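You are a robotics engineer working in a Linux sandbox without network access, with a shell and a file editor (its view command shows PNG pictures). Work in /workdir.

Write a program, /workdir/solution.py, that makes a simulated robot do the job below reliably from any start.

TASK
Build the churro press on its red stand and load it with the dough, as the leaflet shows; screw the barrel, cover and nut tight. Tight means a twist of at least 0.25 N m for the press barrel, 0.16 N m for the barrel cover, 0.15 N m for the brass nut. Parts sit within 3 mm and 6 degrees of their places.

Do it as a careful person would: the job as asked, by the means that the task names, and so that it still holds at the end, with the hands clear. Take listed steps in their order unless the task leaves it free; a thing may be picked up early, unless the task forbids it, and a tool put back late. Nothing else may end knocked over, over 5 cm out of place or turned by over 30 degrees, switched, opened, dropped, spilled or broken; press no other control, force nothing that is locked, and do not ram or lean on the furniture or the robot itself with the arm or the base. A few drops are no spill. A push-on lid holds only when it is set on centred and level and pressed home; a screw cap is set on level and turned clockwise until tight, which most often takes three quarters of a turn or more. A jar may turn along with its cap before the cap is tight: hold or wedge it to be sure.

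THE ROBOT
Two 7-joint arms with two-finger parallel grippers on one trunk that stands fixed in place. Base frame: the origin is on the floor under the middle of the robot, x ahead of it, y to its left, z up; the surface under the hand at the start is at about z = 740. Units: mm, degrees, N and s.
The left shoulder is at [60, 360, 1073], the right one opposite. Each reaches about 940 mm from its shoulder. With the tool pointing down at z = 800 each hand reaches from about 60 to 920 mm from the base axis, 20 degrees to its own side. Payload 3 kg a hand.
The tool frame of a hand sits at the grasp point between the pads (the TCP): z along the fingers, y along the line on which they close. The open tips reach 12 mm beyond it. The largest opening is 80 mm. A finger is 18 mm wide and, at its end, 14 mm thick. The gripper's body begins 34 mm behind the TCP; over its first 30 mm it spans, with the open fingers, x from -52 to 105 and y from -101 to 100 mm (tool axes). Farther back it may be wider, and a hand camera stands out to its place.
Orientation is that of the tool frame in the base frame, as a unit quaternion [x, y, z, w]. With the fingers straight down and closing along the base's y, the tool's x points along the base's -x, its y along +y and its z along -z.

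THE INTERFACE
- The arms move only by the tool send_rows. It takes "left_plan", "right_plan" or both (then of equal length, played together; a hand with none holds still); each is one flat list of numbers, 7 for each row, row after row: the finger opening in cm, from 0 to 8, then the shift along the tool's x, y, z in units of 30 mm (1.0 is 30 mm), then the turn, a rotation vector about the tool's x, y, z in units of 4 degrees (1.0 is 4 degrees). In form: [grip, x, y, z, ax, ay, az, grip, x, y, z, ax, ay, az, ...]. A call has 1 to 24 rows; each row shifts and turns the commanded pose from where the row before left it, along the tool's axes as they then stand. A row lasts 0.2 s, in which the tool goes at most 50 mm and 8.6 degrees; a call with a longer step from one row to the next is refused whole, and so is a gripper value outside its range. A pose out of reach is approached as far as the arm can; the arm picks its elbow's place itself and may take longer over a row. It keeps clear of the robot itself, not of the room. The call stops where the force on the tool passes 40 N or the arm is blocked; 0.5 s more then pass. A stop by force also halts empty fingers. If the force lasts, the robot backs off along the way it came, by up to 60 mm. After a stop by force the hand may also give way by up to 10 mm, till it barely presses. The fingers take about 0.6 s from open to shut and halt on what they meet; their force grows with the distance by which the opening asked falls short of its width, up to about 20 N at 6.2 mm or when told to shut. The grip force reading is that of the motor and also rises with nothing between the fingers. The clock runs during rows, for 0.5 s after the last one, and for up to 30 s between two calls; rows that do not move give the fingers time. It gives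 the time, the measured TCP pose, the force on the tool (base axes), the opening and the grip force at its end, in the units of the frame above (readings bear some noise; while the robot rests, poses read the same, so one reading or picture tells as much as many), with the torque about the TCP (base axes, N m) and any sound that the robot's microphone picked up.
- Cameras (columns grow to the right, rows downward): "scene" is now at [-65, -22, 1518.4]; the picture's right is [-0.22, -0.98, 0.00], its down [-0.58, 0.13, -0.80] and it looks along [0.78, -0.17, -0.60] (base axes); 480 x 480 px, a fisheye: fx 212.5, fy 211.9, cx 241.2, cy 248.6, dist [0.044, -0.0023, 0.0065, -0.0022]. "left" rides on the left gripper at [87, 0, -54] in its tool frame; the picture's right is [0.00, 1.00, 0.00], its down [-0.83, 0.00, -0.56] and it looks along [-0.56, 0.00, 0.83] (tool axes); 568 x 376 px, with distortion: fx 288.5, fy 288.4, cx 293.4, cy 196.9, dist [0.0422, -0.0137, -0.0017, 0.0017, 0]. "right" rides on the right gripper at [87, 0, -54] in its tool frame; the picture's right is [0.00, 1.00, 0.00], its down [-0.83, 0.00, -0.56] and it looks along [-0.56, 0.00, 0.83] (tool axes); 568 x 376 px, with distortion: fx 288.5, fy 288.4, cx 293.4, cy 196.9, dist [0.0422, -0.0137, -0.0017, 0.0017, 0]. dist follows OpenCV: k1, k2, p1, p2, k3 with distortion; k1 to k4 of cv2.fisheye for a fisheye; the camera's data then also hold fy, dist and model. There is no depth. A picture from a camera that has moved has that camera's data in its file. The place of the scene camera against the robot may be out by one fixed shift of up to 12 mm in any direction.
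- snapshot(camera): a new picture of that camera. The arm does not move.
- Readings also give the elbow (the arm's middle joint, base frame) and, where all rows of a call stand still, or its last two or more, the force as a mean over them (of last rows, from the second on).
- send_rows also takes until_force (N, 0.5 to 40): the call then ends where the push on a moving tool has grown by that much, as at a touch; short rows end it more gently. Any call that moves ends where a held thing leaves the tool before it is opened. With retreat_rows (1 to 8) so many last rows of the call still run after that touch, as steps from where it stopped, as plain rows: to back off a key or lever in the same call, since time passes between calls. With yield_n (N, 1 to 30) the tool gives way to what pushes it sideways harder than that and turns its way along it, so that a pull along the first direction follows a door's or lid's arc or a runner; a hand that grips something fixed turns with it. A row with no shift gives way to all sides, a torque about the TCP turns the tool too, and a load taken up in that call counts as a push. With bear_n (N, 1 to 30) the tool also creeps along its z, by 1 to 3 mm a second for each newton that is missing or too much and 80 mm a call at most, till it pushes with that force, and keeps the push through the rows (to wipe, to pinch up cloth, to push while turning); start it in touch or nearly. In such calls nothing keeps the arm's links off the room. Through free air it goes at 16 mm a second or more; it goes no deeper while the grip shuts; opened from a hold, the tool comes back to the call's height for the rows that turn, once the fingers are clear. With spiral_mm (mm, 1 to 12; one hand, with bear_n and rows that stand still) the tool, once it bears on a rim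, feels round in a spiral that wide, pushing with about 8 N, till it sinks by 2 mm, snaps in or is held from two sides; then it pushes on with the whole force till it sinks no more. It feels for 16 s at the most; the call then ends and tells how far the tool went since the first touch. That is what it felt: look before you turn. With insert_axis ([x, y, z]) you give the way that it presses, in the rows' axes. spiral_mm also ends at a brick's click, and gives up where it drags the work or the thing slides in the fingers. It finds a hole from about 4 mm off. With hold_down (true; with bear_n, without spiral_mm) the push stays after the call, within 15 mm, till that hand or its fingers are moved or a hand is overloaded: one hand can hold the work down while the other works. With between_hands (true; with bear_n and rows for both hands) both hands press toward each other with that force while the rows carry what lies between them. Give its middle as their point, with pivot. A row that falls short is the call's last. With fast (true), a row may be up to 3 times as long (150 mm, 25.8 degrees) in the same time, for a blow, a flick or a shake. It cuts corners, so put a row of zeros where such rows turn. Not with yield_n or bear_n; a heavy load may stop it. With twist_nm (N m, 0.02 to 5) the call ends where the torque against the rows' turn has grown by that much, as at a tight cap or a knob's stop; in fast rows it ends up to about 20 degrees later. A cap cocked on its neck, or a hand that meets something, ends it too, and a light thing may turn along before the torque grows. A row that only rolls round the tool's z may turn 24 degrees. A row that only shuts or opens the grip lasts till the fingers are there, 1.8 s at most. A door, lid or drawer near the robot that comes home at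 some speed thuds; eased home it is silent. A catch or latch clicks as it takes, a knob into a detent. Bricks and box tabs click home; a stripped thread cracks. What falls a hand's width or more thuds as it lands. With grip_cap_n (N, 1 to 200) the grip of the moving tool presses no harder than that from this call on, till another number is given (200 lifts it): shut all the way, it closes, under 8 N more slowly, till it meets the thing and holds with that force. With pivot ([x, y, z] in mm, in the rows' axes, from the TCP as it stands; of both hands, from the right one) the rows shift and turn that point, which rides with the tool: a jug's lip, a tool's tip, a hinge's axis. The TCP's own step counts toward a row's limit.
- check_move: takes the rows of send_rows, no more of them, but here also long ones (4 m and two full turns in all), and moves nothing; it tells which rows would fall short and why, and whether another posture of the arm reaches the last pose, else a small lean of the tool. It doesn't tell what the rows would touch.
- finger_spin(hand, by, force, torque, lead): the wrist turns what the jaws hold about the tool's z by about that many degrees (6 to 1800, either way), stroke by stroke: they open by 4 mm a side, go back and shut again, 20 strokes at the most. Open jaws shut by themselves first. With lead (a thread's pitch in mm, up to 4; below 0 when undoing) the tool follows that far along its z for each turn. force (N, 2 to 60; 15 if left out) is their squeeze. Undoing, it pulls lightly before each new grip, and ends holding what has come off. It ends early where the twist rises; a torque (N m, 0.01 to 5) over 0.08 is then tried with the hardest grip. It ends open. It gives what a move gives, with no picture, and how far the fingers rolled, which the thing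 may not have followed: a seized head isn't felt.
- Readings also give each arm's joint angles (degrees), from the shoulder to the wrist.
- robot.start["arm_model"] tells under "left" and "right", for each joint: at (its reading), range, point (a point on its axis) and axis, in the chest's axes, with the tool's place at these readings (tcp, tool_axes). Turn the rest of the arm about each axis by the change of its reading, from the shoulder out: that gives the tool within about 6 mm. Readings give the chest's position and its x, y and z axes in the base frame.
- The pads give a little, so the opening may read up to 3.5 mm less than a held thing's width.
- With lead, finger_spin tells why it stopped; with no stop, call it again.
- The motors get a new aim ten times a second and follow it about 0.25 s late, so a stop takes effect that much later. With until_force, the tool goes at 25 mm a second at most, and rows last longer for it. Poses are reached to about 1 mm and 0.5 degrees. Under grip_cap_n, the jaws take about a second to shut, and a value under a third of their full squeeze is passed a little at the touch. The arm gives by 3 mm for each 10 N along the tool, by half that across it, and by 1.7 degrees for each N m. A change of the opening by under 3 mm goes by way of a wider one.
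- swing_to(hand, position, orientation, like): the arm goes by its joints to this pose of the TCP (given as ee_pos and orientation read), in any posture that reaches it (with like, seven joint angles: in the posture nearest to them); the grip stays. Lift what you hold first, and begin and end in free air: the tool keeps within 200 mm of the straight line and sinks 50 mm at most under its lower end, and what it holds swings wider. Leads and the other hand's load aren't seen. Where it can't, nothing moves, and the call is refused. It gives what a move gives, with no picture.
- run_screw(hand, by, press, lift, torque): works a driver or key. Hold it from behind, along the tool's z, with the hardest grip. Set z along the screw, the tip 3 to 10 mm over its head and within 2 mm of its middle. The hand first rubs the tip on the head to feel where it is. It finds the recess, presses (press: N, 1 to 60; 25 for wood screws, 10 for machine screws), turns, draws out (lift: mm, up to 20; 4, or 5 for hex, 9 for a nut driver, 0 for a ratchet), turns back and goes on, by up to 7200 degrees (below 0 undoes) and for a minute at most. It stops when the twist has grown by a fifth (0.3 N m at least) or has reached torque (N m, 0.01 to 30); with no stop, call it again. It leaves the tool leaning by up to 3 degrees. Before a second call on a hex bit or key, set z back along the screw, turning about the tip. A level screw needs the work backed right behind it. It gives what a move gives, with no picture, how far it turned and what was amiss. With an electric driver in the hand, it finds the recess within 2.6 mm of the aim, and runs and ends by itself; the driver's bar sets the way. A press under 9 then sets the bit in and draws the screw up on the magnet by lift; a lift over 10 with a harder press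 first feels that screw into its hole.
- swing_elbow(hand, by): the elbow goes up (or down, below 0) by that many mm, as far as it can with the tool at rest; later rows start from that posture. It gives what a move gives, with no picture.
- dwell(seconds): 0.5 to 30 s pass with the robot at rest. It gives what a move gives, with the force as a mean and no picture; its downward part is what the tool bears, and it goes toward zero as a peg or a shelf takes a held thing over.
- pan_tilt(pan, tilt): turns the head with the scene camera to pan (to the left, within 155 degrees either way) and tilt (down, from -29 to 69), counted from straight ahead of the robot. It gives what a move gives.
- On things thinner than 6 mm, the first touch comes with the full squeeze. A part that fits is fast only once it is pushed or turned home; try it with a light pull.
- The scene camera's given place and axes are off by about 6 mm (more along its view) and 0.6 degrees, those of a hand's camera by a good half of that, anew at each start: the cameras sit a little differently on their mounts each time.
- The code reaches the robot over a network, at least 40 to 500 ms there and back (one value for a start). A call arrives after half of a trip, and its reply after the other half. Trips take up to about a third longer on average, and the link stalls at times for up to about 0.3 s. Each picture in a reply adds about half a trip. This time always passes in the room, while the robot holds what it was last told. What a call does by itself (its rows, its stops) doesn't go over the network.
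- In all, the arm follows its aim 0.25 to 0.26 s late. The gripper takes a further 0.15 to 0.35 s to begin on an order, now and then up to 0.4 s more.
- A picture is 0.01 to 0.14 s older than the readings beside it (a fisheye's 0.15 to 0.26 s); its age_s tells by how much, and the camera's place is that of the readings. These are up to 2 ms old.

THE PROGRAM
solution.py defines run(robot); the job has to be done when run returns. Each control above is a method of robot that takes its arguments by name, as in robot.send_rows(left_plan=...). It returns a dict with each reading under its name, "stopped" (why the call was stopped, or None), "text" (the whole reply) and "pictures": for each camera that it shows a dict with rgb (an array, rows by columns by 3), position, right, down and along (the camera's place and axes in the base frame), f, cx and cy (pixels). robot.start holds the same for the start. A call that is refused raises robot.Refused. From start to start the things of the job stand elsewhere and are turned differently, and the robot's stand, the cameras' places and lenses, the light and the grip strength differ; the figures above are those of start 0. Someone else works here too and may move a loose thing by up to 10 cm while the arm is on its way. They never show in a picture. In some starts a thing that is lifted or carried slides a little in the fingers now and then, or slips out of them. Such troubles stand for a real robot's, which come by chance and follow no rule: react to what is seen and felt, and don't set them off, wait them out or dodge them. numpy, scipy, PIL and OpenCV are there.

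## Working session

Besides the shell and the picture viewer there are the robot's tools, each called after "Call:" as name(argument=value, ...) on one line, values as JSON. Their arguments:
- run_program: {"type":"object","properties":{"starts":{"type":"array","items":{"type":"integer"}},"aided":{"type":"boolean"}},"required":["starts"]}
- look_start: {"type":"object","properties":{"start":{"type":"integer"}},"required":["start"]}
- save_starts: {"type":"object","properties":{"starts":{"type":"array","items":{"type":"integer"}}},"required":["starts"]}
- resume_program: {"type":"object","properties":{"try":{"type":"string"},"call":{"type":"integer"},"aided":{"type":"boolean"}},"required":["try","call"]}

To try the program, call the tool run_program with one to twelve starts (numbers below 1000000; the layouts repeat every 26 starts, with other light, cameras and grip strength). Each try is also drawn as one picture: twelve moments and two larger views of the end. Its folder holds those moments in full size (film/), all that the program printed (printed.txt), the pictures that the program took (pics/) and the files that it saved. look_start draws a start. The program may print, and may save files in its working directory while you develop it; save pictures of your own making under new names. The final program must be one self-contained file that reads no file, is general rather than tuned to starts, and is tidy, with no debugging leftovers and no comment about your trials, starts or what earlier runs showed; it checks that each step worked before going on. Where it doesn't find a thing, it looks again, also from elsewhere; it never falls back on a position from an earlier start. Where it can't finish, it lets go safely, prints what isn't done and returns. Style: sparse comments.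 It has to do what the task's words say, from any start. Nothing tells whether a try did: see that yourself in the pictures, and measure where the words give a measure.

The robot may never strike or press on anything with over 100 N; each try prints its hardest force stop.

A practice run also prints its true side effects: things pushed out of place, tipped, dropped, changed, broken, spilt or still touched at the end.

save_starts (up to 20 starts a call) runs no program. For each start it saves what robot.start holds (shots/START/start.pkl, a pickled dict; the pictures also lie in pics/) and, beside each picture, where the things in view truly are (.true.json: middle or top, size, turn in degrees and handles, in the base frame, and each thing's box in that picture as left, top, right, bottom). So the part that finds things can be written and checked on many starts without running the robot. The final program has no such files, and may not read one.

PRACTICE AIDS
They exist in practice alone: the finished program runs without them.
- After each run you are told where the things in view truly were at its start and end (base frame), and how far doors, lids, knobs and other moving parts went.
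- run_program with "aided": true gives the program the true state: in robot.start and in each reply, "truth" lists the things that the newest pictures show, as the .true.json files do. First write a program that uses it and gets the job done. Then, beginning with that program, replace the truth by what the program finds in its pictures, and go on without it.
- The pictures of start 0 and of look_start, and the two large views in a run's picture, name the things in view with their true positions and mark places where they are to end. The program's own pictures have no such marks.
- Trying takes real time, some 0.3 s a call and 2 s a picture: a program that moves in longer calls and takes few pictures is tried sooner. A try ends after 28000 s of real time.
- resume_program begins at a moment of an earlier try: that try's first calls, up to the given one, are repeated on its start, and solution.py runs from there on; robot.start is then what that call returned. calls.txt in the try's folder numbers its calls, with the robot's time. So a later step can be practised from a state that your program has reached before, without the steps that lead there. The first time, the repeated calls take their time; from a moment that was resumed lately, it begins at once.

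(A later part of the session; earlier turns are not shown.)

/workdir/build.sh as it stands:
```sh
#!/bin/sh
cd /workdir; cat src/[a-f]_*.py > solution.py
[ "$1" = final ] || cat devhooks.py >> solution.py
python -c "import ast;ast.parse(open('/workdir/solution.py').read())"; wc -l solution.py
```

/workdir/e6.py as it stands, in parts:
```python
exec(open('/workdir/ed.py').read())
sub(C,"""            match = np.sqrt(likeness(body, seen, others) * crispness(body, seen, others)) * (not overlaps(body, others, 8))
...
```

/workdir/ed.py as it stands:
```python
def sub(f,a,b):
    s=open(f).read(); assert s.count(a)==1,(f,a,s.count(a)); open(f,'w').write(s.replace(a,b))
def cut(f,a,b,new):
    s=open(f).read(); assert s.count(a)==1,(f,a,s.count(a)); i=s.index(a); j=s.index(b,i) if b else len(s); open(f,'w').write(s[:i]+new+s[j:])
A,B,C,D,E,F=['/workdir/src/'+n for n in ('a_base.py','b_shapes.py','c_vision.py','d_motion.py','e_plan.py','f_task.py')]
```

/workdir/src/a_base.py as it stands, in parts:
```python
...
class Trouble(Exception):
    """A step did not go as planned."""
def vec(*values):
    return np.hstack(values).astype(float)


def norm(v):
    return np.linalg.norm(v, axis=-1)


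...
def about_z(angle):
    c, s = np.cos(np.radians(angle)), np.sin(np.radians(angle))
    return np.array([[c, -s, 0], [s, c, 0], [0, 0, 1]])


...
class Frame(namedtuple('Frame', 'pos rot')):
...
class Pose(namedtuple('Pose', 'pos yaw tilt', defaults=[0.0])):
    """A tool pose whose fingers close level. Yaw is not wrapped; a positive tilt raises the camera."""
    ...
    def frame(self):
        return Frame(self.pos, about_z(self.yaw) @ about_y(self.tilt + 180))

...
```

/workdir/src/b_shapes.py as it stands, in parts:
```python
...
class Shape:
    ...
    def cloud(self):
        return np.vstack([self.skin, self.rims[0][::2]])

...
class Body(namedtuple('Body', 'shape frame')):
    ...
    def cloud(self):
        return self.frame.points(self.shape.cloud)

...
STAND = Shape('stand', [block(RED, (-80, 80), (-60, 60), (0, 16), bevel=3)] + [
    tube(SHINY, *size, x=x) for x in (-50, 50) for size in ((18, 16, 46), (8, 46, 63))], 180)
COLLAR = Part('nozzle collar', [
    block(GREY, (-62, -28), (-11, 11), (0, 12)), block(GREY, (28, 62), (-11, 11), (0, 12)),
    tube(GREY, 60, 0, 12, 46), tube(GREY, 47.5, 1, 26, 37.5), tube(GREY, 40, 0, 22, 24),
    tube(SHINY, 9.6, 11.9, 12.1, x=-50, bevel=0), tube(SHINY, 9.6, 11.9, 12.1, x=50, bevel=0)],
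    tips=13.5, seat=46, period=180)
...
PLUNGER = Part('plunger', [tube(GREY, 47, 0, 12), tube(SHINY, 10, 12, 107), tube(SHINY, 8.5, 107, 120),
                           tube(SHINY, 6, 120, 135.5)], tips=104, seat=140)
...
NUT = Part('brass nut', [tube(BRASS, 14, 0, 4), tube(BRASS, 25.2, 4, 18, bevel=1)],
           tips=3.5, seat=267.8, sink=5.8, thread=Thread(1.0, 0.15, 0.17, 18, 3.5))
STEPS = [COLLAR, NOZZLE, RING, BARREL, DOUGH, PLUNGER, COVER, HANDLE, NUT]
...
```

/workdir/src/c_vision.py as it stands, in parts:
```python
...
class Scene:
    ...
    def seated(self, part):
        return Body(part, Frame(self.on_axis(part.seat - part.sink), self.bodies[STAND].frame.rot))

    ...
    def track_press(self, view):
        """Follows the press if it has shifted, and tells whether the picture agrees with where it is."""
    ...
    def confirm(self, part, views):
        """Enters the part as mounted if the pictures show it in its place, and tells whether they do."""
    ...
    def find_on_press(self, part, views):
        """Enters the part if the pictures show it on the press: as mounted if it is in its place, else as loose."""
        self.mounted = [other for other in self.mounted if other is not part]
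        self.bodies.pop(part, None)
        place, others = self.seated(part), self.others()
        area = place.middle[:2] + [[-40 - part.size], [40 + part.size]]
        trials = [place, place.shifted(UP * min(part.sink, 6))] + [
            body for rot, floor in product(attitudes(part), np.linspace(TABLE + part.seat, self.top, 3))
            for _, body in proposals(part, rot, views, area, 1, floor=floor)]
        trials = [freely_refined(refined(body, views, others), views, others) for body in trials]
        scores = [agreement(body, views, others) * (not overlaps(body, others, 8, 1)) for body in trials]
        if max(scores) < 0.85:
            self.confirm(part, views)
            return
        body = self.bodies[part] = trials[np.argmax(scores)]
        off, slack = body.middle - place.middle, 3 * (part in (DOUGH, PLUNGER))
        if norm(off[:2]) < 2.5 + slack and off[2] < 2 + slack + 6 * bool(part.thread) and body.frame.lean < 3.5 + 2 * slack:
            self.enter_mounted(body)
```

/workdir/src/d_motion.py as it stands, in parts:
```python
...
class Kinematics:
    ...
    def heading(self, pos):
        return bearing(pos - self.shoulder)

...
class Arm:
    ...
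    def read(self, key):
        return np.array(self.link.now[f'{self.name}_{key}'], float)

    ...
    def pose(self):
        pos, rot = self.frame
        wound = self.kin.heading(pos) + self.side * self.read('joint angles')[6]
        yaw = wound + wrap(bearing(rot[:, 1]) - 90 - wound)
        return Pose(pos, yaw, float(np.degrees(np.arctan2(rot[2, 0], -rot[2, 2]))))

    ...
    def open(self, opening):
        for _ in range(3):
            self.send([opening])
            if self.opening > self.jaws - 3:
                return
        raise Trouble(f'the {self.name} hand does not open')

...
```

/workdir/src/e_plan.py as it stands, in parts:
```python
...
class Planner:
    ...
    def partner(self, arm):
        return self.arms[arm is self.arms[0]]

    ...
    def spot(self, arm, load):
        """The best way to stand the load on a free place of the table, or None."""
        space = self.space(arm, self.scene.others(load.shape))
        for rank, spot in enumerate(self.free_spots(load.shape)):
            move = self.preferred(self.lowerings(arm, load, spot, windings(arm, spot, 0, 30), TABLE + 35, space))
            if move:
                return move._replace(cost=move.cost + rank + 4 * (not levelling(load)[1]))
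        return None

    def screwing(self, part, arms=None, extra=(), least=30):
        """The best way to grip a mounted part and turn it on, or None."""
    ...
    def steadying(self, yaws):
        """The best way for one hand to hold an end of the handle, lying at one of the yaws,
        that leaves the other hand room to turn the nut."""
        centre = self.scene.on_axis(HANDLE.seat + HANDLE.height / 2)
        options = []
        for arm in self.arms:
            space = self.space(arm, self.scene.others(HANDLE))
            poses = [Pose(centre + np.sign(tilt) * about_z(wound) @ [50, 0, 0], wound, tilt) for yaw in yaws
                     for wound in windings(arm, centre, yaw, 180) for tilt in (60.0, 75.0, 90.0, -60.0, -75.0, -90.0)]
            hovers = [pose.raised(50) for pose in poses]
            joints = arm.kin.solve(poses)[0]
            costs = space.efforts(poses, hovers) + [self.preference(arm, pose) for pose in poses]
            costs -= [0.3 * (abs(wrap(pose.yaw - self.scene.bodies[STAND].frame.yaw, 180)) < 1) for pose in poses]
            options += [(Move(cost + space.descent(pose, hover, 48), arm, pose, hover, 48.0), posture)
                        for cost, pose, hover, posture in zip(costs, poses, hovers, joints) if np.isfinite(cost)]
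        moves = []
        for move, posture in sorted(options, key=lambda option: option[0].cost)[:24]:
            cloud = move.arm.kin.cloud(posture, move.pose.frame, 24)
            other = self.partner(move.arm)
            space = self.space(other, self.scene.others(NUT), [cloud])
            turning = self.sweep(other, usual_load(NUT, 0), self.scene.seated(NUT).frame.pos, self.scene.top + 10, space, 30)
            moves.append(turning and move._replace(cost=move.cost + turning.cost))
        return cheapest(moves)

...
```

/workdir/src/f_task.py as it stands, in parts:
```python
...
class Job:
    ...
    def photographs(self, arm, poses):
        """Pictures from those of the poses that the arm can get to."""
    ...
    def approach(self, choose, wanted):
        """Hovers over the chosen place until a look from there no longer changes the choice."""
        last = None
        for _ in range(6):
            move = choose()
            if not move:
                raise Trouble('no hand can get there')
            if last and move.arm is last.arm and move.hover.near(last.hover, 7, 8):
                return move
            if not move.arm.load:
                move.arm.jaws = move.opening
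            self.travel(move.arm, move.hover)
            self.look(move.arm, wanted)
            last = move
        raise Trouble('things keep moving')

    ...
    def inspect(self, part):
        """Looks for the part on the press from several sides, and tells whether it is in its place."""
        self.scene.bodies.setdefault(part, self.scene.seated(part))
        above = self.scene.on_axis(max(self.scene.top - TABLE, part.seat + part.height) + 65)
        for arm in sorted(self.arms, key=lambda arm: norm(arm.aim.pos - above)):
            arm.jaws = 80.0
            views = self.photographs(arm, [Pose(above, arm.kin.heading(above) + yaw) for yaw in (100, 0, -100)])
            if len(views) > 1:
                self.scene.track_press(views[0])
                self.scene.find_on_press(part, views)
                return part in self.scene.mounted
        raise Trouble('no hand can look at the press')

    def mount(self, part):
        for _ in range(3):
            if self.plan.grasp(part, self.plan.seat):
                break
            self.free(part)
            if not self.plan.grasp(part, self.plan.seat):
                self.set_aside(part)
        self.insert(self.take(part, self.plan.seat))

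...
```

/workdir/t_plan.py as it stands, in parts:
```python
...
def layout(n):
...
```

```bash
cd /workdir && cp -r src src_030 && python - <<'EOF'
exec(open('/workdir/ed.py').read())
# 1. inspect fallbacks
cut(F, "        for arm in sorted(self.arms, key=lambda arm: norm(arm.aim.pos - above)):\n            arm.jaws = 80.0", "    def mount(self, part):", '''        for back, arm in product((0, 45, 90), sorted(self.arms, key=lambda arm: norm(arm.aim.pos - above))):
            arm.jaws, heading = 80.0, arm.kin.heading(above)
            views = self.photographs(arm, [Pose(above - about_z(heading)[:, 0] * back, heading + yaw)
                                           for yaw in (100 - back / 3, 0, back / 3 - 100)])
            if len(views) > 1:
                self.scene.track_press(views[0])
                self.scene.find_on_press(part, views)
                return part in self.scene.mounted
        raise Trouble('no hand can look at the press')

''')
# 2. plunger in place first
sub(C, '''        self.bodies.pop(part, None)
        place, others = self.seated(part), self.others()
''', '''        self.bodies.pop(part, None)
        if part is PLUNGER and self.confirm(part, views):
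            return
        place, others = self.seated(part), self.others()
''')
# 3. approach hysteresis
sub(F, '''        for _ in range(6):
            move = choose()''', '''        for looks in range(6):
            move = choose()''')
sub(F, '''                return move
            if not move.arm.load:''', '''                return move
            if looks > 2 and norm(move.pose.pos - last.pose.pos) < 3:
                return last
            if not move.arm.load:''')
# 4. steadying
sub(E, '''        for move, posture in sorted(options, key=lambda option: option[0].cost)[:24]:
            cloud''', '''        for move, posture in sorted(options, key=lambda option: option[0].cost):
            if len(moves) >= 24 and any(moves):
                break
            cloud''')
EOF
cat t_perch.py; cat dev.py; grep -n "no hand can hold" -B12 runs/030_start11/log.txt | cut -c1-220 | head -40
```

```text
from dev import *
import re
for run in sys.argv[1:]:
    S=loadshots(run); log=open(f'runs/{run}/log.txt').read(); k=0
    for m in re.finditer(r'(EXTRA|> inspect) ([a-z ]+?) *\n',log):
        ns=[int(x) for x in re.findall(r'photo #(\d+)',log[m.end():])[:3]]; part=ALL[m[2]]
        k+=1
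        if k>int(os.environ.get('N',99)): break
        V=[shotview(S[n])[0] for n in ns]; T={t['name'].split()[-1]:t for n in ns for t in S[n]['truth']}
        for p in [part]+([STEPS[STEPS.index(part)+1]] if m[1]=='EXTRA' else []):
            sc=shotview(S[ns[-1]])[1]; t0=time.time(); sc.find_on_press(p,V); b=sc.bodies.get(p); t=[t for kk,t in T.items() if SH.get(kk) is p]
            pl=sc.seated(p).middle
            print(run[4:],ns[0],m[1][-7:],p.name.split()[-1],'->','MOUNTED' if p in sc.mounted else b and '%s l%.1f A%.2f'%((b.middle-pl).round(1),b.frame.lean,agreement(b,V,sc.others(p))),'| true',t and ((t[0]['centre']-pl).round(1),t[0]['tilt']),'%.0fs'%(time.time()-t0))
import json,glob,pickle,sys,os,time
SRC=''.join(open(f).read() for f in sorted(glob.glob('/workdir/'+os.environ.get('SRC','src')+'/[a-c]_*.py')) if 'motion' not in f)
exec(compile(SRC,'SRC','exec'))
np.set_printoptions(precision=2, suppress=True, linewidth=200)
SH=dict(stand=STAND,collar=COLLAR,nozzle=NOZZLE,ring=RING,barrel=BARREL,roll=DOUGH,plunger=PLUNGER,cover=COVER,handle=HANDLE,nut=NUT,board=BOARD)
def tbody(t):
    sh=SH.get(t['name'].split()[-1])
    if sh is None: return None
    R=about_z(t['yaw'])
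    if t['tilt']>3: R=about_z(t['yaw'])@about_y(t['tilt'])
    c=np.array(t['centre'],float)
    H={STAND:64,NUT:19}.get(sh,sh.height)
    pos=c-R[:,2]*H/2
    if t['tilt']<=1:
        for z in (740,752):
            if abs(pos[2]-z)<1: pos[2]=z
    return Body(sh,Frame(pos,R))
def loadrun(d):
    L=json.load(open(d+'/log.json'))
    fs=sorted(f for f in glob.glob(d+'/pics/*.png') if 'scene' not in f and '/000_' not in f)
    for l,f in zip(L,fs):
        p=json.load(open(f[:-4]+'.json')); p['rgb']=cv2.imread(f)[:,:,::-1].copy(); l['pic']=p; l['file']=f
        l['tool']=Frame(np.array(l['pos']),np.array(l['rot']))
    return L
RUNS=sorted(glob.glob('/workdir/runs/019_*')+glob.glob('/workdir/runs/020_*'))
def views_of(L):
    cams={'left':Camera(),'right':Camera()}
    V=[]
    for l in L:
        v=View(cams[l['arm']],l['pic'],l['tool'],l['w']); v.l=l; V.append(v)
    return cams,V
def truths(L):
    T={}
    for l in L:
        for t in l['truth']: T[t['name'].split()[-1]]=t
    return T
def draw(v,bodies,k=2,others=(),only=None,hand=False):
    im=cv2.resize(v.l['pic']['rgb'][:,:,::-1],None,fx=k,fy=k,interpolation=cv2.INTER_CUBIC)
    for b in (only or bodies):
        c=v.contour([b],[o for o in bodies if o is not b]+list(others))
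        for p,i,o in zip(c.pixels,c.inner,c.outer):
            cv2.circle(im,tuple(np.round(((p+0.5)*k-0.5)*16).astype(int)),int(9*max(1,k/3)),(0,255,0) if i!=o and i<SHINY else (255,255,0),-1,cv2.LINE_AA,4)
    if hand:
        for p in v.project(v.hand.frame.points(v.hand.shape.rims[0])): cv2.circle(im,tuple(np.round(p*k).astype(int)),1,(255,0,255),-1)
    return im
def crop(v,b,bodies,size=300,pad=1.15):
    P=v.project(b.cloud); c=(P.min(0)+P.max(0))/2; h=max((P.max(0)-P.min(0)).max()/2*pad,12); k=size/2/h
    M=np.array([[k,0,size/2-c[0]*k],[0,k,size/2-c[1]*k]])
    im=cv2.warpAffine(v.l['pic']['rgb'][:,:,::-1],M,(size,size),flags=cv2.INTER_CUBIC)
    ct=v.contour([b],[o for o in bodies if o.shape is not b.shape])
    for p,i,o in zip(ct.pixels,ct.inner,ct.outer):
        cv2.circle(im,tuple(np.round((M@[*p,1])*16).astype(int)),11,(0,255,0) if i!=o and i<SHINY else (255,255,0),-1,cv2.LINE_AA,4)
    return im
MOUNT=Frame(vec(87,0,-54),Rotation.from_matrix(np.array([[0,1,0],[-0.83,0,-0.56],[-0.56,0,0.83]]).T).as_matrix())
def loadpic(f,w=80):
    p=json.load(open(f[:-4]+'.json')); p['rgb']=cv2.imread(f)[:,:,::-1].copy()
    eye=Frame(np.array(p['position']),Rotation.from_matrix(np.array([p['right'],p['down'],p['along']]).T).as_matrix())
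    return dict(pic=p,file=f,tool=eye.then(MOUNT.inverse()),w=w,arm='left' if 'left' in f else 'right')
ALL={s.name:s for s in [*SH.values(),LEAFLET]}
def loadshots(run):
    d='/workdir/runs/'+run; S=pickle.load(open(d+'/shots.pkl','rb'))
    fs=sorted((f for f in glob.glob(d+'/pics/*.png') if 'scene' not in f and '/000_' not in f),key=lambda f:int(os.path.basename(f).split('_')[0]))
    for s,f in zip(S,fs): s['file']=f
    return {s['n']:s for s in S}
def shotview(s):
    f=s['file']; p=json.load(open(f[:-4]+'.json')); p['rgb']=cv2.imread(f)[:,:,::-1].copy()
    cam=Camera(); cam.table=s['table']; cam.error=s['error']; v=View(cam,p,Frame(*s['tool']),s['w']); v.l=dict(pic=p)
    sc=Scene(); sc.bodies={ALL[k]:Body(ALL[k],Frame(*f)) for k,f in s['bodies'].items()}; sc.mounted=[ALL[k] for k in s['mounted']]
    return v,sc
1400-   > stroke right brass nut -80
1401-    #581 t1187.2 send_ r19 ([ 762.5 -207.9 1018.3] y-80.0 t-0.0) F[ 0.1 -0.3  0. ] M[0.03 -0.03 0.00] w24.3 twist_nm=0.17 
1402-   < stroke False
1403-   > regrip Move(0.4 right ([ 763.4 -207.5 1019.3] y200.0 t-0.0) o38 -80) brass nut
1404-    #582 t1192.3 send_ r17 ([ 762.7 -206.5 1019.3] y199.8 t0.1) F[-0.6  0.  -0.2] M[0.03 -0.01 -0.01] w38.3 
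1405-    #583 t1193.1 swing r ([ 762.8 -207.6 1019.4] y199.8 t0.2) F[-0.1 -0.9  0.1] M[0.02 0.02 -0.01] w38.3 j [   8.   34.    6.   78.   -3.   68. -186.] 
1406-    > shut right <brass nut [ 763.4 -207.5 1011. ] y146 l0.0>
1407-     #584 t1194.3 send_ r1 ([ 763.8 -207.3 1019.4] y199.8 t0.2) F[ 0.1  0.6 -0.1] M[0.03 0.04 -0.04] w24.8 
1408-   > stroke right brass nut -80
1409-    #585 t1198.8 send_ r19 ([ 763.6 -206.6 1018.9] y-80.0 t-0.3) F[0.6 0.9 0.2] M[-0.05 0.04 0.01] w24.7 twist_nm=0.17 
1410-   < stroke False
1411-  < screw [right False]
1412: ! tighten_nut no hand can hold the handle
1413:! step no hand can hold the handle
```

```bash
cd /workdir && cat t_plan.py layouts.py | head -120; sed -n 1413,1450p runs/030_start11/log.txt | cut -c1-200
```

```text
import json,glob,pickle,sys,time
exec(compile(''.join(open(f).read() for f in sorted(glob.glob('/workdir/src/[a-f]_*.py'))),'SRC','exec'))
np.set_printoptions(precision=1, suppress=True, linewidth=200)
SH=dict(stand=STAND,collar=COLLAR,nozzle=NOZZLE,ring=RING,barrel=BARREL,roll=DOUGH,plunger=PLUNGER,cover=COVER,handle=HANDLE,nut=NUT,board=BOARD)
def tbody(t):
    n=t['name'].split()[-1]; c=np.array(t['centre'],float)
    if n=='leaflet': R=about_z(t['yaw']+90); return Body(LEAFLET,Frame(vec(c[:2]-R[:2,0]*96,740),R@about_y(27)))
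    sh=SH[n]; R=about_z(t['yaw'])@about_y(t['tilt'] if t['tilt']>3 else 0)
    pos=c-R[:,2]*{STAND:64,NUT:19}.get(sh,sh.height)/2
    for z in (740,752):
        if abs(pos[2]-z)<1 and t['tilt']<2: pos[2]=z
    return Body(sh,Frame(pos,R))
LYING=pickle.load(open('/workdir/lying.pkl','rb'))
class Rb:
    Refused=KeyError
def layout(n):
    r=Rb(); r.start=pickle.load(open(f'/workdir/shots/{n}/start.pkl','rb')); T={}
    for c in ('scene','left','right'):
        for t in json.load(open(f'/workdir/shots/{n}/pics/000_{c}.true.json'))['things']: T[t['name']]=t
    for d in glob.glob('/workdir/runs/0[12][90]_start*'):
        if d.split('/')[-1][:3] in ('019','020') and int(d.split('start')[-1])%26==n:
            for l in json.load(open(d+'/log.json')):
                for t in l['truth']: T.setdefault(t['name'],t)
    job=Job(r); job.scene.bodies={b.shape:b for b in map(tbody,[t for t in T.values() if t['name'].split()[-1] in [*SH,'leaflet']])}
    for a in job.arms: a.aim=a.rest
    if n in LYING: job.scene.bodies[DOUGH]=Body(DOUGH,Frame(*LYING[n]))
    return job
def simulate(job,verbose=False):
    sc,pl=job.scene,job.plan; out=''
    def go(arm,goal):
        o=pl.partner(arm)
        if not o.aim.near(o.rest,1,1) and not o.busy: pl.route(o,o.rest); o.aim=o.rest
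        r=pl.route(arm,goal); arm.aim=goal; return len(r)
    def carry(part,dest):
        m=pl.grasp(part,dest)
        if not m: raise Trouble(out+' no grasp '+part.name)
        a=m.arm; a.jaws=m.opening; go(a,m.hover); a.load=gripped(m.body,m.pose); a.jaws=0
        a.read=lambda k,a=a,w=span(a.load):np.array(w) if k=='opening' else Arm.read(a,k)
        d=dest(a,a.load); go(a,d.hover); sc.bodies[part]=a.load.moved(d.pose.frame); a.load=None; a.aim=d.hover.raised(10); return m,d
    def aside(part):
        nonlocal out
        for k in range(5):
            if pl.grasp(part,pl.spot): break
            if not pl.grasp(part,None,sc.others(*sc.loose)) and (r:=pl.raking(part)):
                go(r.arm,r.hover); sc.bodies[part]=r.body; out+=' [rake %s %s c%.1f]'%(r.arm.name,r.pose,r.cost); continue
            b=pl.blocker(part)
            if not b: raise Trouble('stuck '+part.name)
            carry(b,pl.spot); out+=' [blocker %s]'%b.name.split()[-1]
            if pl.grasp(part,pl.seat): return
        m,d=carry(part,pl.spot); out+=' [aside %s %s%d]'%(part.name.split()[-1],m.arm.name[0],m.pose.tilt)
    for p in sc.loose:
        if pl.shut_in(p): out+=' shut-in'; aside(p)
    for p in STEPS:
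        if p not in sc.bodies: sc.bodies[p]=sc.seated(p); sc.mounted.append(p); out+=' (no %s)'%p.name; continue
        for k in range(3):
            if pl.grasp(p,pl.seat): break
            aside(p)
        else: raise Trouble(out+' cannot mount '+p.name)
        m,d=carry(p,pl.seat); sc.bodies[p]=sc.seated(p); sc.mounted.append(p)
        out+=' %s:%s%s%s'%(p.name.split()[-1][:3],m.arm.name[0],'/t%d'%m.pose.tilt if m.pose.tilt else '','(%.1f)'%m.cost if m.cost>2.5 else '')
        if p.thread:
            s=pl.screwing(p); out+='~%s%d'%(s.arm.name[0],s.pose.yaw-s.end_yaw) if s else '~NONE'
    h=pl.steadying(sc.bodies[STAND].frame.yaw+np.arange(0,180,15)); out+=' help %s'%(h and '%s %d t%d c%.1f'%(h.arm.name[0],h.pose.yaw-h.arm.kin.heading(h.pose.pos),h.pose.tilt,h.cost))
    if h: go(h.arm,h.hover)
    return out
if __name__=='__main__':
    for n in map(int,sys.argv[1:]):
        t0=time.time()
        try: out=simulate(layout(n))
        except Trouble as e: out='TROUBLE %s'%e
        print(n,out,'%.0fs'%(time.time()-t0),flush=True)
import json,pickle,sys
for s in range(26):
    T={}
    for c in ['scene','left','right']:
        for t in json.load(open(f'shots/{s}/pics/000_{c}.true.json'))['things']:
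            T[t['name']]=t
    d=pickle.load(open(f'shots/{s}/start.pkl','rb'))
    print(s,'L',d['left_ee_pos'],'R',d['right_ee_pos'],d['head pan, tilt'], d['pictures']['scene']['position'])
    print('   ','; '.join(f"{n.split()[-1]} {t['centre'][0]:.0f},{t['centre'][1]:.0f},{t['foot_top_z'][0]:.0f} y{t['yaw']:.0f}"+(f" t{t['tilt']}" if t['tilt'] else '') for n,t in T.items()))
    if s==0: S0={n:t['size'] for n,t in T.items()}
    for n,t in T.items():
        if n not in S0 or t['size']!=S0[n]: print('      size',n,t['size'])
! step no hand can hold the handle
> recover brass nut
 > free_hands
  > at_press [ 763.4 -207.5 1018.5]
  < at_press True
  > let_go right 37.7 1.06e+03
   #586 t1201.8 send_ r1 ([ 763.6 -206.8 1018.8] y-80.0 t-0.3) F[-0.8  0.1 -0.1] M[0.01 0.02 0.00] w37.9 
   #587 t1203.3 send_ r5 ([ 763.6 -206.4 1060.1] y-80.0 t-0.3) F[-1.1  0.3 -0.8] M[0.03 -0.03 0.02] w37.9 
 > at_press [ 763.4 -207.5 1011. ]
 < at_press True
 > inspect brass nut
  > photographs right [([ 763.4 -207.5 1090.8] y112.2 t0.0) ([ 763.4 -207.5 1090.8] y12.2 t0.0) ([ 763.4 -207.5 1090.8] y-87.8 t0.0)]
   > travel right ([ 763.4 -207.5 1090.8] y112.2 t0.0)
    #588 t1208.8 send_ r24 ([ 763.3 -206.  1088.2] y94.8 t0.1) F[ 0.5 -0.3  0.3] M[-0.05 -0.01 0.00] w79.7 
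    #589 t1210.2 send_ r4 ([ 763.8 -207.1 1091.3] y112.0 t0.1) F[-0.2 -0.2  0. ] M[0.01 0.01 -0.02] w79.7 
    #590 t1211.4 swing r ([ 763.6 -206.9 1090.7] y112.0 t0.0) F[-0.7 -0.3 -0.1] M[-0.02 -0.03 0.00] w79.7 j [ 10.  33.   4.  69.  -2.  79. -99.] 
   photo #591 right j [ 10.  33.   4.  69.  -2.  79. -99.]
   > travel right ([ 763.4 -207.5 1090.8] y12.2 t0.0)
    #592 t1215.3 send_ r16 ([ 764.1 -206.9 1090.8] y12.3 t-0.0) F[-0.1  0.2  0.7] M[0.01 -0.02 0.02] w79.7 
    #593 t1216.5 swing r ([ 764.  -207.4 1091. ] y12.3 t0.0) F[-0.9  0.5 -0.7] M[0.01 0.02 -0.01] w79.7 j [10. 33.  3. 69. -2. 78.  1.] 
   photo #594 right j [10. 33.  3. 69. -2. 78.  1.]
   > travel right ([ 763.4 -207.5 1090.8] y-87.8 t0.0)
    #595 t1220.5 send_ r16 ([ 762.8 -206.9 1090.3] y-87.9 t-0.0) F[-0.9  0.3 -0.6] M[0.01 0.01 -0.03] w79.7 
    #596 t1221.8 swing r ([ 763.2 -207.8 1090.8] y-87.9 t-0.0) F[ 0.5 -0.5  0.9] M[0.04 0.03 0.01] w79.7 j [ 11.  32.   2.  70.  -1.  78. 101.] 
   photo #597 right j [ 11.  32.   2.  70.  -1.  78. 101.]
  > track_press 
  < track_press True
  > find_on_press brass nut [  ]
 < inspect True
 TRUTH roll d[ 1.6  0.4 -0. ] dy0 T[ 762. -208.  851.] y-22 t0; handle d[-0.4 -0.6  0. ] dy30 T[ 764. -207.  995.] y140 t0; nut d[-0.4 -0.6 -1. ] dy0 T[ 764. -207. 1012.] y-114 t0;
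> step brass nut
 > tighten_nut
  > screw brass nut 1.89e+03
   > grip_to_turn brass nut 30
    > clear_press
     > at_press [ 450.  520. 1100.]
     < at_press False
     > at_press [ 763.4 -207.5 1090.8]
```

```bash
cd /workdir && export OMP_NUM_THREADS=1 OPENBLAS_NUM_THREADS=1 && cat > t_steady.py <<'EOF'
from t_plan import *
for n in range(26):
    job=layout(n); print(n, job.scene.bodies[STAND].frame.pos.round(), round(job.scene.bodies[STAND].frame.yaw), end='; ')
print()
for (x,y) in [(764,-207),(764,0),(800,0),(800,-200),(800,200),(700,-330),(700,330),(500,0),(450,250),(830,100)]:
    job=layout(11); sc,pl=job.scene,job.plan
    st=sc.bodies[STAND]; sc.bodies[STAND]=Body(STAND,Frame(vec(x,y,740),st.frame.rot))
    for p in STEPS: sc.bodies[p]=sc.seated(p) if p is COLLAR else None; sc.mounted.append(p) if p is COLLAR else None
    for p in STEPS[1:]: sc.bodies[p]=sc.seated(p); sc.mounted.append(p)
    t0=time.time(); h=pl.steadying(sc.bodies[STAND].frame.yaw+np.arange(0,180,15))
    print(x,y,h and '%s %d t%d c%.1f'%(h.arm.name[0],h.pose.yaw,h.pose.tilt,h.cost),'%.0fs'%(time.time()-t0),flush=True)
EOF
python t_steady.py
```

```text
0 [ 740. -176.  740.] 143; 1 [695. -27. 740.] 174; 2 [ 487. -185.  740.] 78; 3 [ 532. -123.  740.] -94; 4 [676. -67. 740.] -91; 5 [752.  11. 740.] -114; 6 [759.  73. 740.] 177; 7 [588.  21. 740.] 53; 8 [722.   1. 740.] 55; 9 [526. -90. 740.] -135; 10 [746. -28. 740.] 38; 11 [ 764. -207.  740.] 146; 12 [610.  23. 740.] -92; 13 [697.  44. 740.] 0; 14 [620.  20. 740.] -90; 15 [586. -36. 740.] -148; 16 [586.  45. 740.] -96; 17 [ 725. -130.  740.] 169; 18 [453.  -3. 740.] 107; 19 [487. 126. 740.] -166; 20 [547. -41. 740.] -141; 21 [719.  33. 740.] 84; 22 [ 485. -114.  740.] -85; 23 [744. 149. 740.] -5; 24 [558. -16. 740.] -86; 25 [661. -92.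 740.] -91; 
764 -207 l -169 t75 c2.4 1s
764 0 None 2s
800 0 None 2s
800 -200 l -79 t-60 c2.1 1s
800 200 r 176 t75 c2.4 2s
700 -330 l -184 t75 c2.5 2s
700 330 r 11 t-60 c2.2 2s
500 0 r 146 t-90 c0.5 5s
450 250 r 146 t-75 c0.7 3s
830 100 None 2s
```

```bash
cd /workdir && export OMP_NUM_THREADS=1 OPENBLAS_NUM_THREADS=1 && cat > t_steady.py <<'EOF'
from t_plan import *
def setup(n,x,y):
    job=layout(n); sc,pl=job.scene,job.plan
    st=sc.bodies[STAND]; sc.bodies[STAND]=Body(STAND,Frame(vec(x,y,740),st.frame.rot))
    sc.bodies[COLLAR]=sc.seated(COLLAR); sc.mounted.append(COLLAR)
    for p in STEPS[1:]: sc.bodies[p]=sc.seated(p); sc.mounted.append(p)
    return job,sc,pl
if __name__=='__main__':
  for x in (720,750,770,790,810,840):
    out=[]
    for y in (0,60,120,200):
        job,sc,pl=setup(5,x,y)
        h=pl.steadying(sc.bodies[STAND].frame.yaw+np.arange(0,180,15)); s=pl.screwing(NUT)
        out.append('%s / %s'%(h and '%s %d t%d c%.1f'%(h.arm.name[0],h.pose.yaw,h.pose.tilt,h.cost), s and '%s t%d ~%d c%.1f'%(s.arm.name[0],s.pose.tilt,s.pose.yaw-s.end_yaw,s.cost)))
    print(x,' | '.join(out),flush=True)
EOF
python t_steady.py
```

```text
720 l -114 t-75 c0.6 / l t0 ~280 c0.4 | r 95 t-75 c0.9 / l t0 ~280 c0.4 | r 95 t-90 c0.9 / l t0 ~270 c0.4 | r 95 t-75 c0.9 / l t0 ~280 c0.4
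750 r 65 t-90 c1.3 / l t0 ~280 c0.9 | r 95 t-90 c0.9 / l t0 ~280 c0.4 | r 95 t-75 c0.9 / l t0 ~270 c0.4 | r 171 t75 c2.2 / l t0 ~280 c0.4
770 None / r t-15 ~130 c1.2 | r 95 t-75 c1.1 / l t0 ~280 c0.6 | r 95 t-75 c1.0 / l t0 ~270 c0.4 | r 171 t75 c2.2 / l t0 ~280 c0.4
790 None / r t-15 ~100 c1.4 | None / l t-15 ~150 c1.2 | r 80 t-60 c1.9 / l t0 ~280 c0.6 | r 80 t-60 c1.9 / l t0 ~280 c0.4
810 None / r t-15 ~50 c2.4 | None / l t-15 ~110 c1.5 | None / l t-15 ~150 c1.2 | r 80 t-75 c1.7 / l t0 ~270 c0.6
840 None / None | None / l t-15 ~30 c3.4 | None / l t-15 ~90 c1.6 | None / l t-15 ~140 c1.3
```

```bash
cd /workdir && export OMP_NUM_THREADS=1 OPENBLAS_NUM_THREADS=1 && python - <<'EOF'
exec(open('/workdir/ed.py').read())
cut(E, "            cloud = move.arm.kin.cloud(posture, move.pose.frame, 24)", "            moves.append(turning and move", '''            turning = self.screwing(NUT, [self.partner(move.arm)], [move.arm.kin.cloud(posture, move.pose.frame, 24)])
''')
EOF
python t_steady.py; (N=9 python t_perch.py 030_start6 030_start16 | grep -i plunger)
```

```text
720 l -114 t-75 c0.6 / l t0 ~280 c0.4 | r 95 t-75 c0.9 / l t0 ~280 c0.4 | r 95 t-90 c0.9 / l t0 ~270 c0.4 | r 95 t-75 c0.9 / l t0 ~280 c0.4
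750 r 65 t-90 c1.3 / l t0 ~280 c0.9 | r 95 t-90 c0.9 / l t0 ~280 c0.4 | r 95 t-75 c0.9 / l t0 ~270 c0.4 | r 171 t75 c2.2 / l t0 ~280 c0.4
770 r 95 t-90 c1.6 / r t-15 ~130 c1.2 | r 95 t-75 c1.1 / l t0 ~280 c0.6 | r 95 t-75 c1.0 / l t0 ~270 c0.4 | r 171 t75 c2.2 / l t0 ~280 c0.4
790 l -84 t-90 c1.9 / r t-15 ~100 c1.4 | r 95 t-75 c1.8 / l t-15 ~150 c1.2 | r 80 t-60 c1.9 / l t0 ~280 c0.6 | r 80 t-60 c1.7 / l t0 ~280 c0.4
810 l -84 t-90 c2.8 / r t-15 ~50 c2.4 | r 80 t-90 c2.2 / l t-15 ~110 c1.5 | r 80 t-75 c2.1 / l t-15 ~150 c1.2 | r 80 t-75 c1.7 / l t0 ~270 c0.6
840 None / None | None / l t-15 ~30 c3.4 | r 171 t90 c3.0 / l t-15 ~90 c1.6 | None / l t-15 ~140 c1.3
start6 251 inspect plunger -> MOUNTED | true (array([-0.2,  1.6,  0.3]), 0) 0s
start6 268 inspect plunger -> MOUNTED | true (array([-0.4,  1.9,  0.3]), 0) 0s
start16 399 inspect plunger -> MOUNTED | true (array([-0.4,  0.1,  0.3]), 0) 0s
start16 415 inspect plunger -> MOUNTED | true (array([-0.2, -0.3,  0.3]), 0) 0s
start16 432 inspect plunger -> MOUNTED | true (array([-0.1, -0.6,  0.3]), 0) 0s
```

```bash
cd /workdir && ./build.sh
```

```text
2058 solution.py
```

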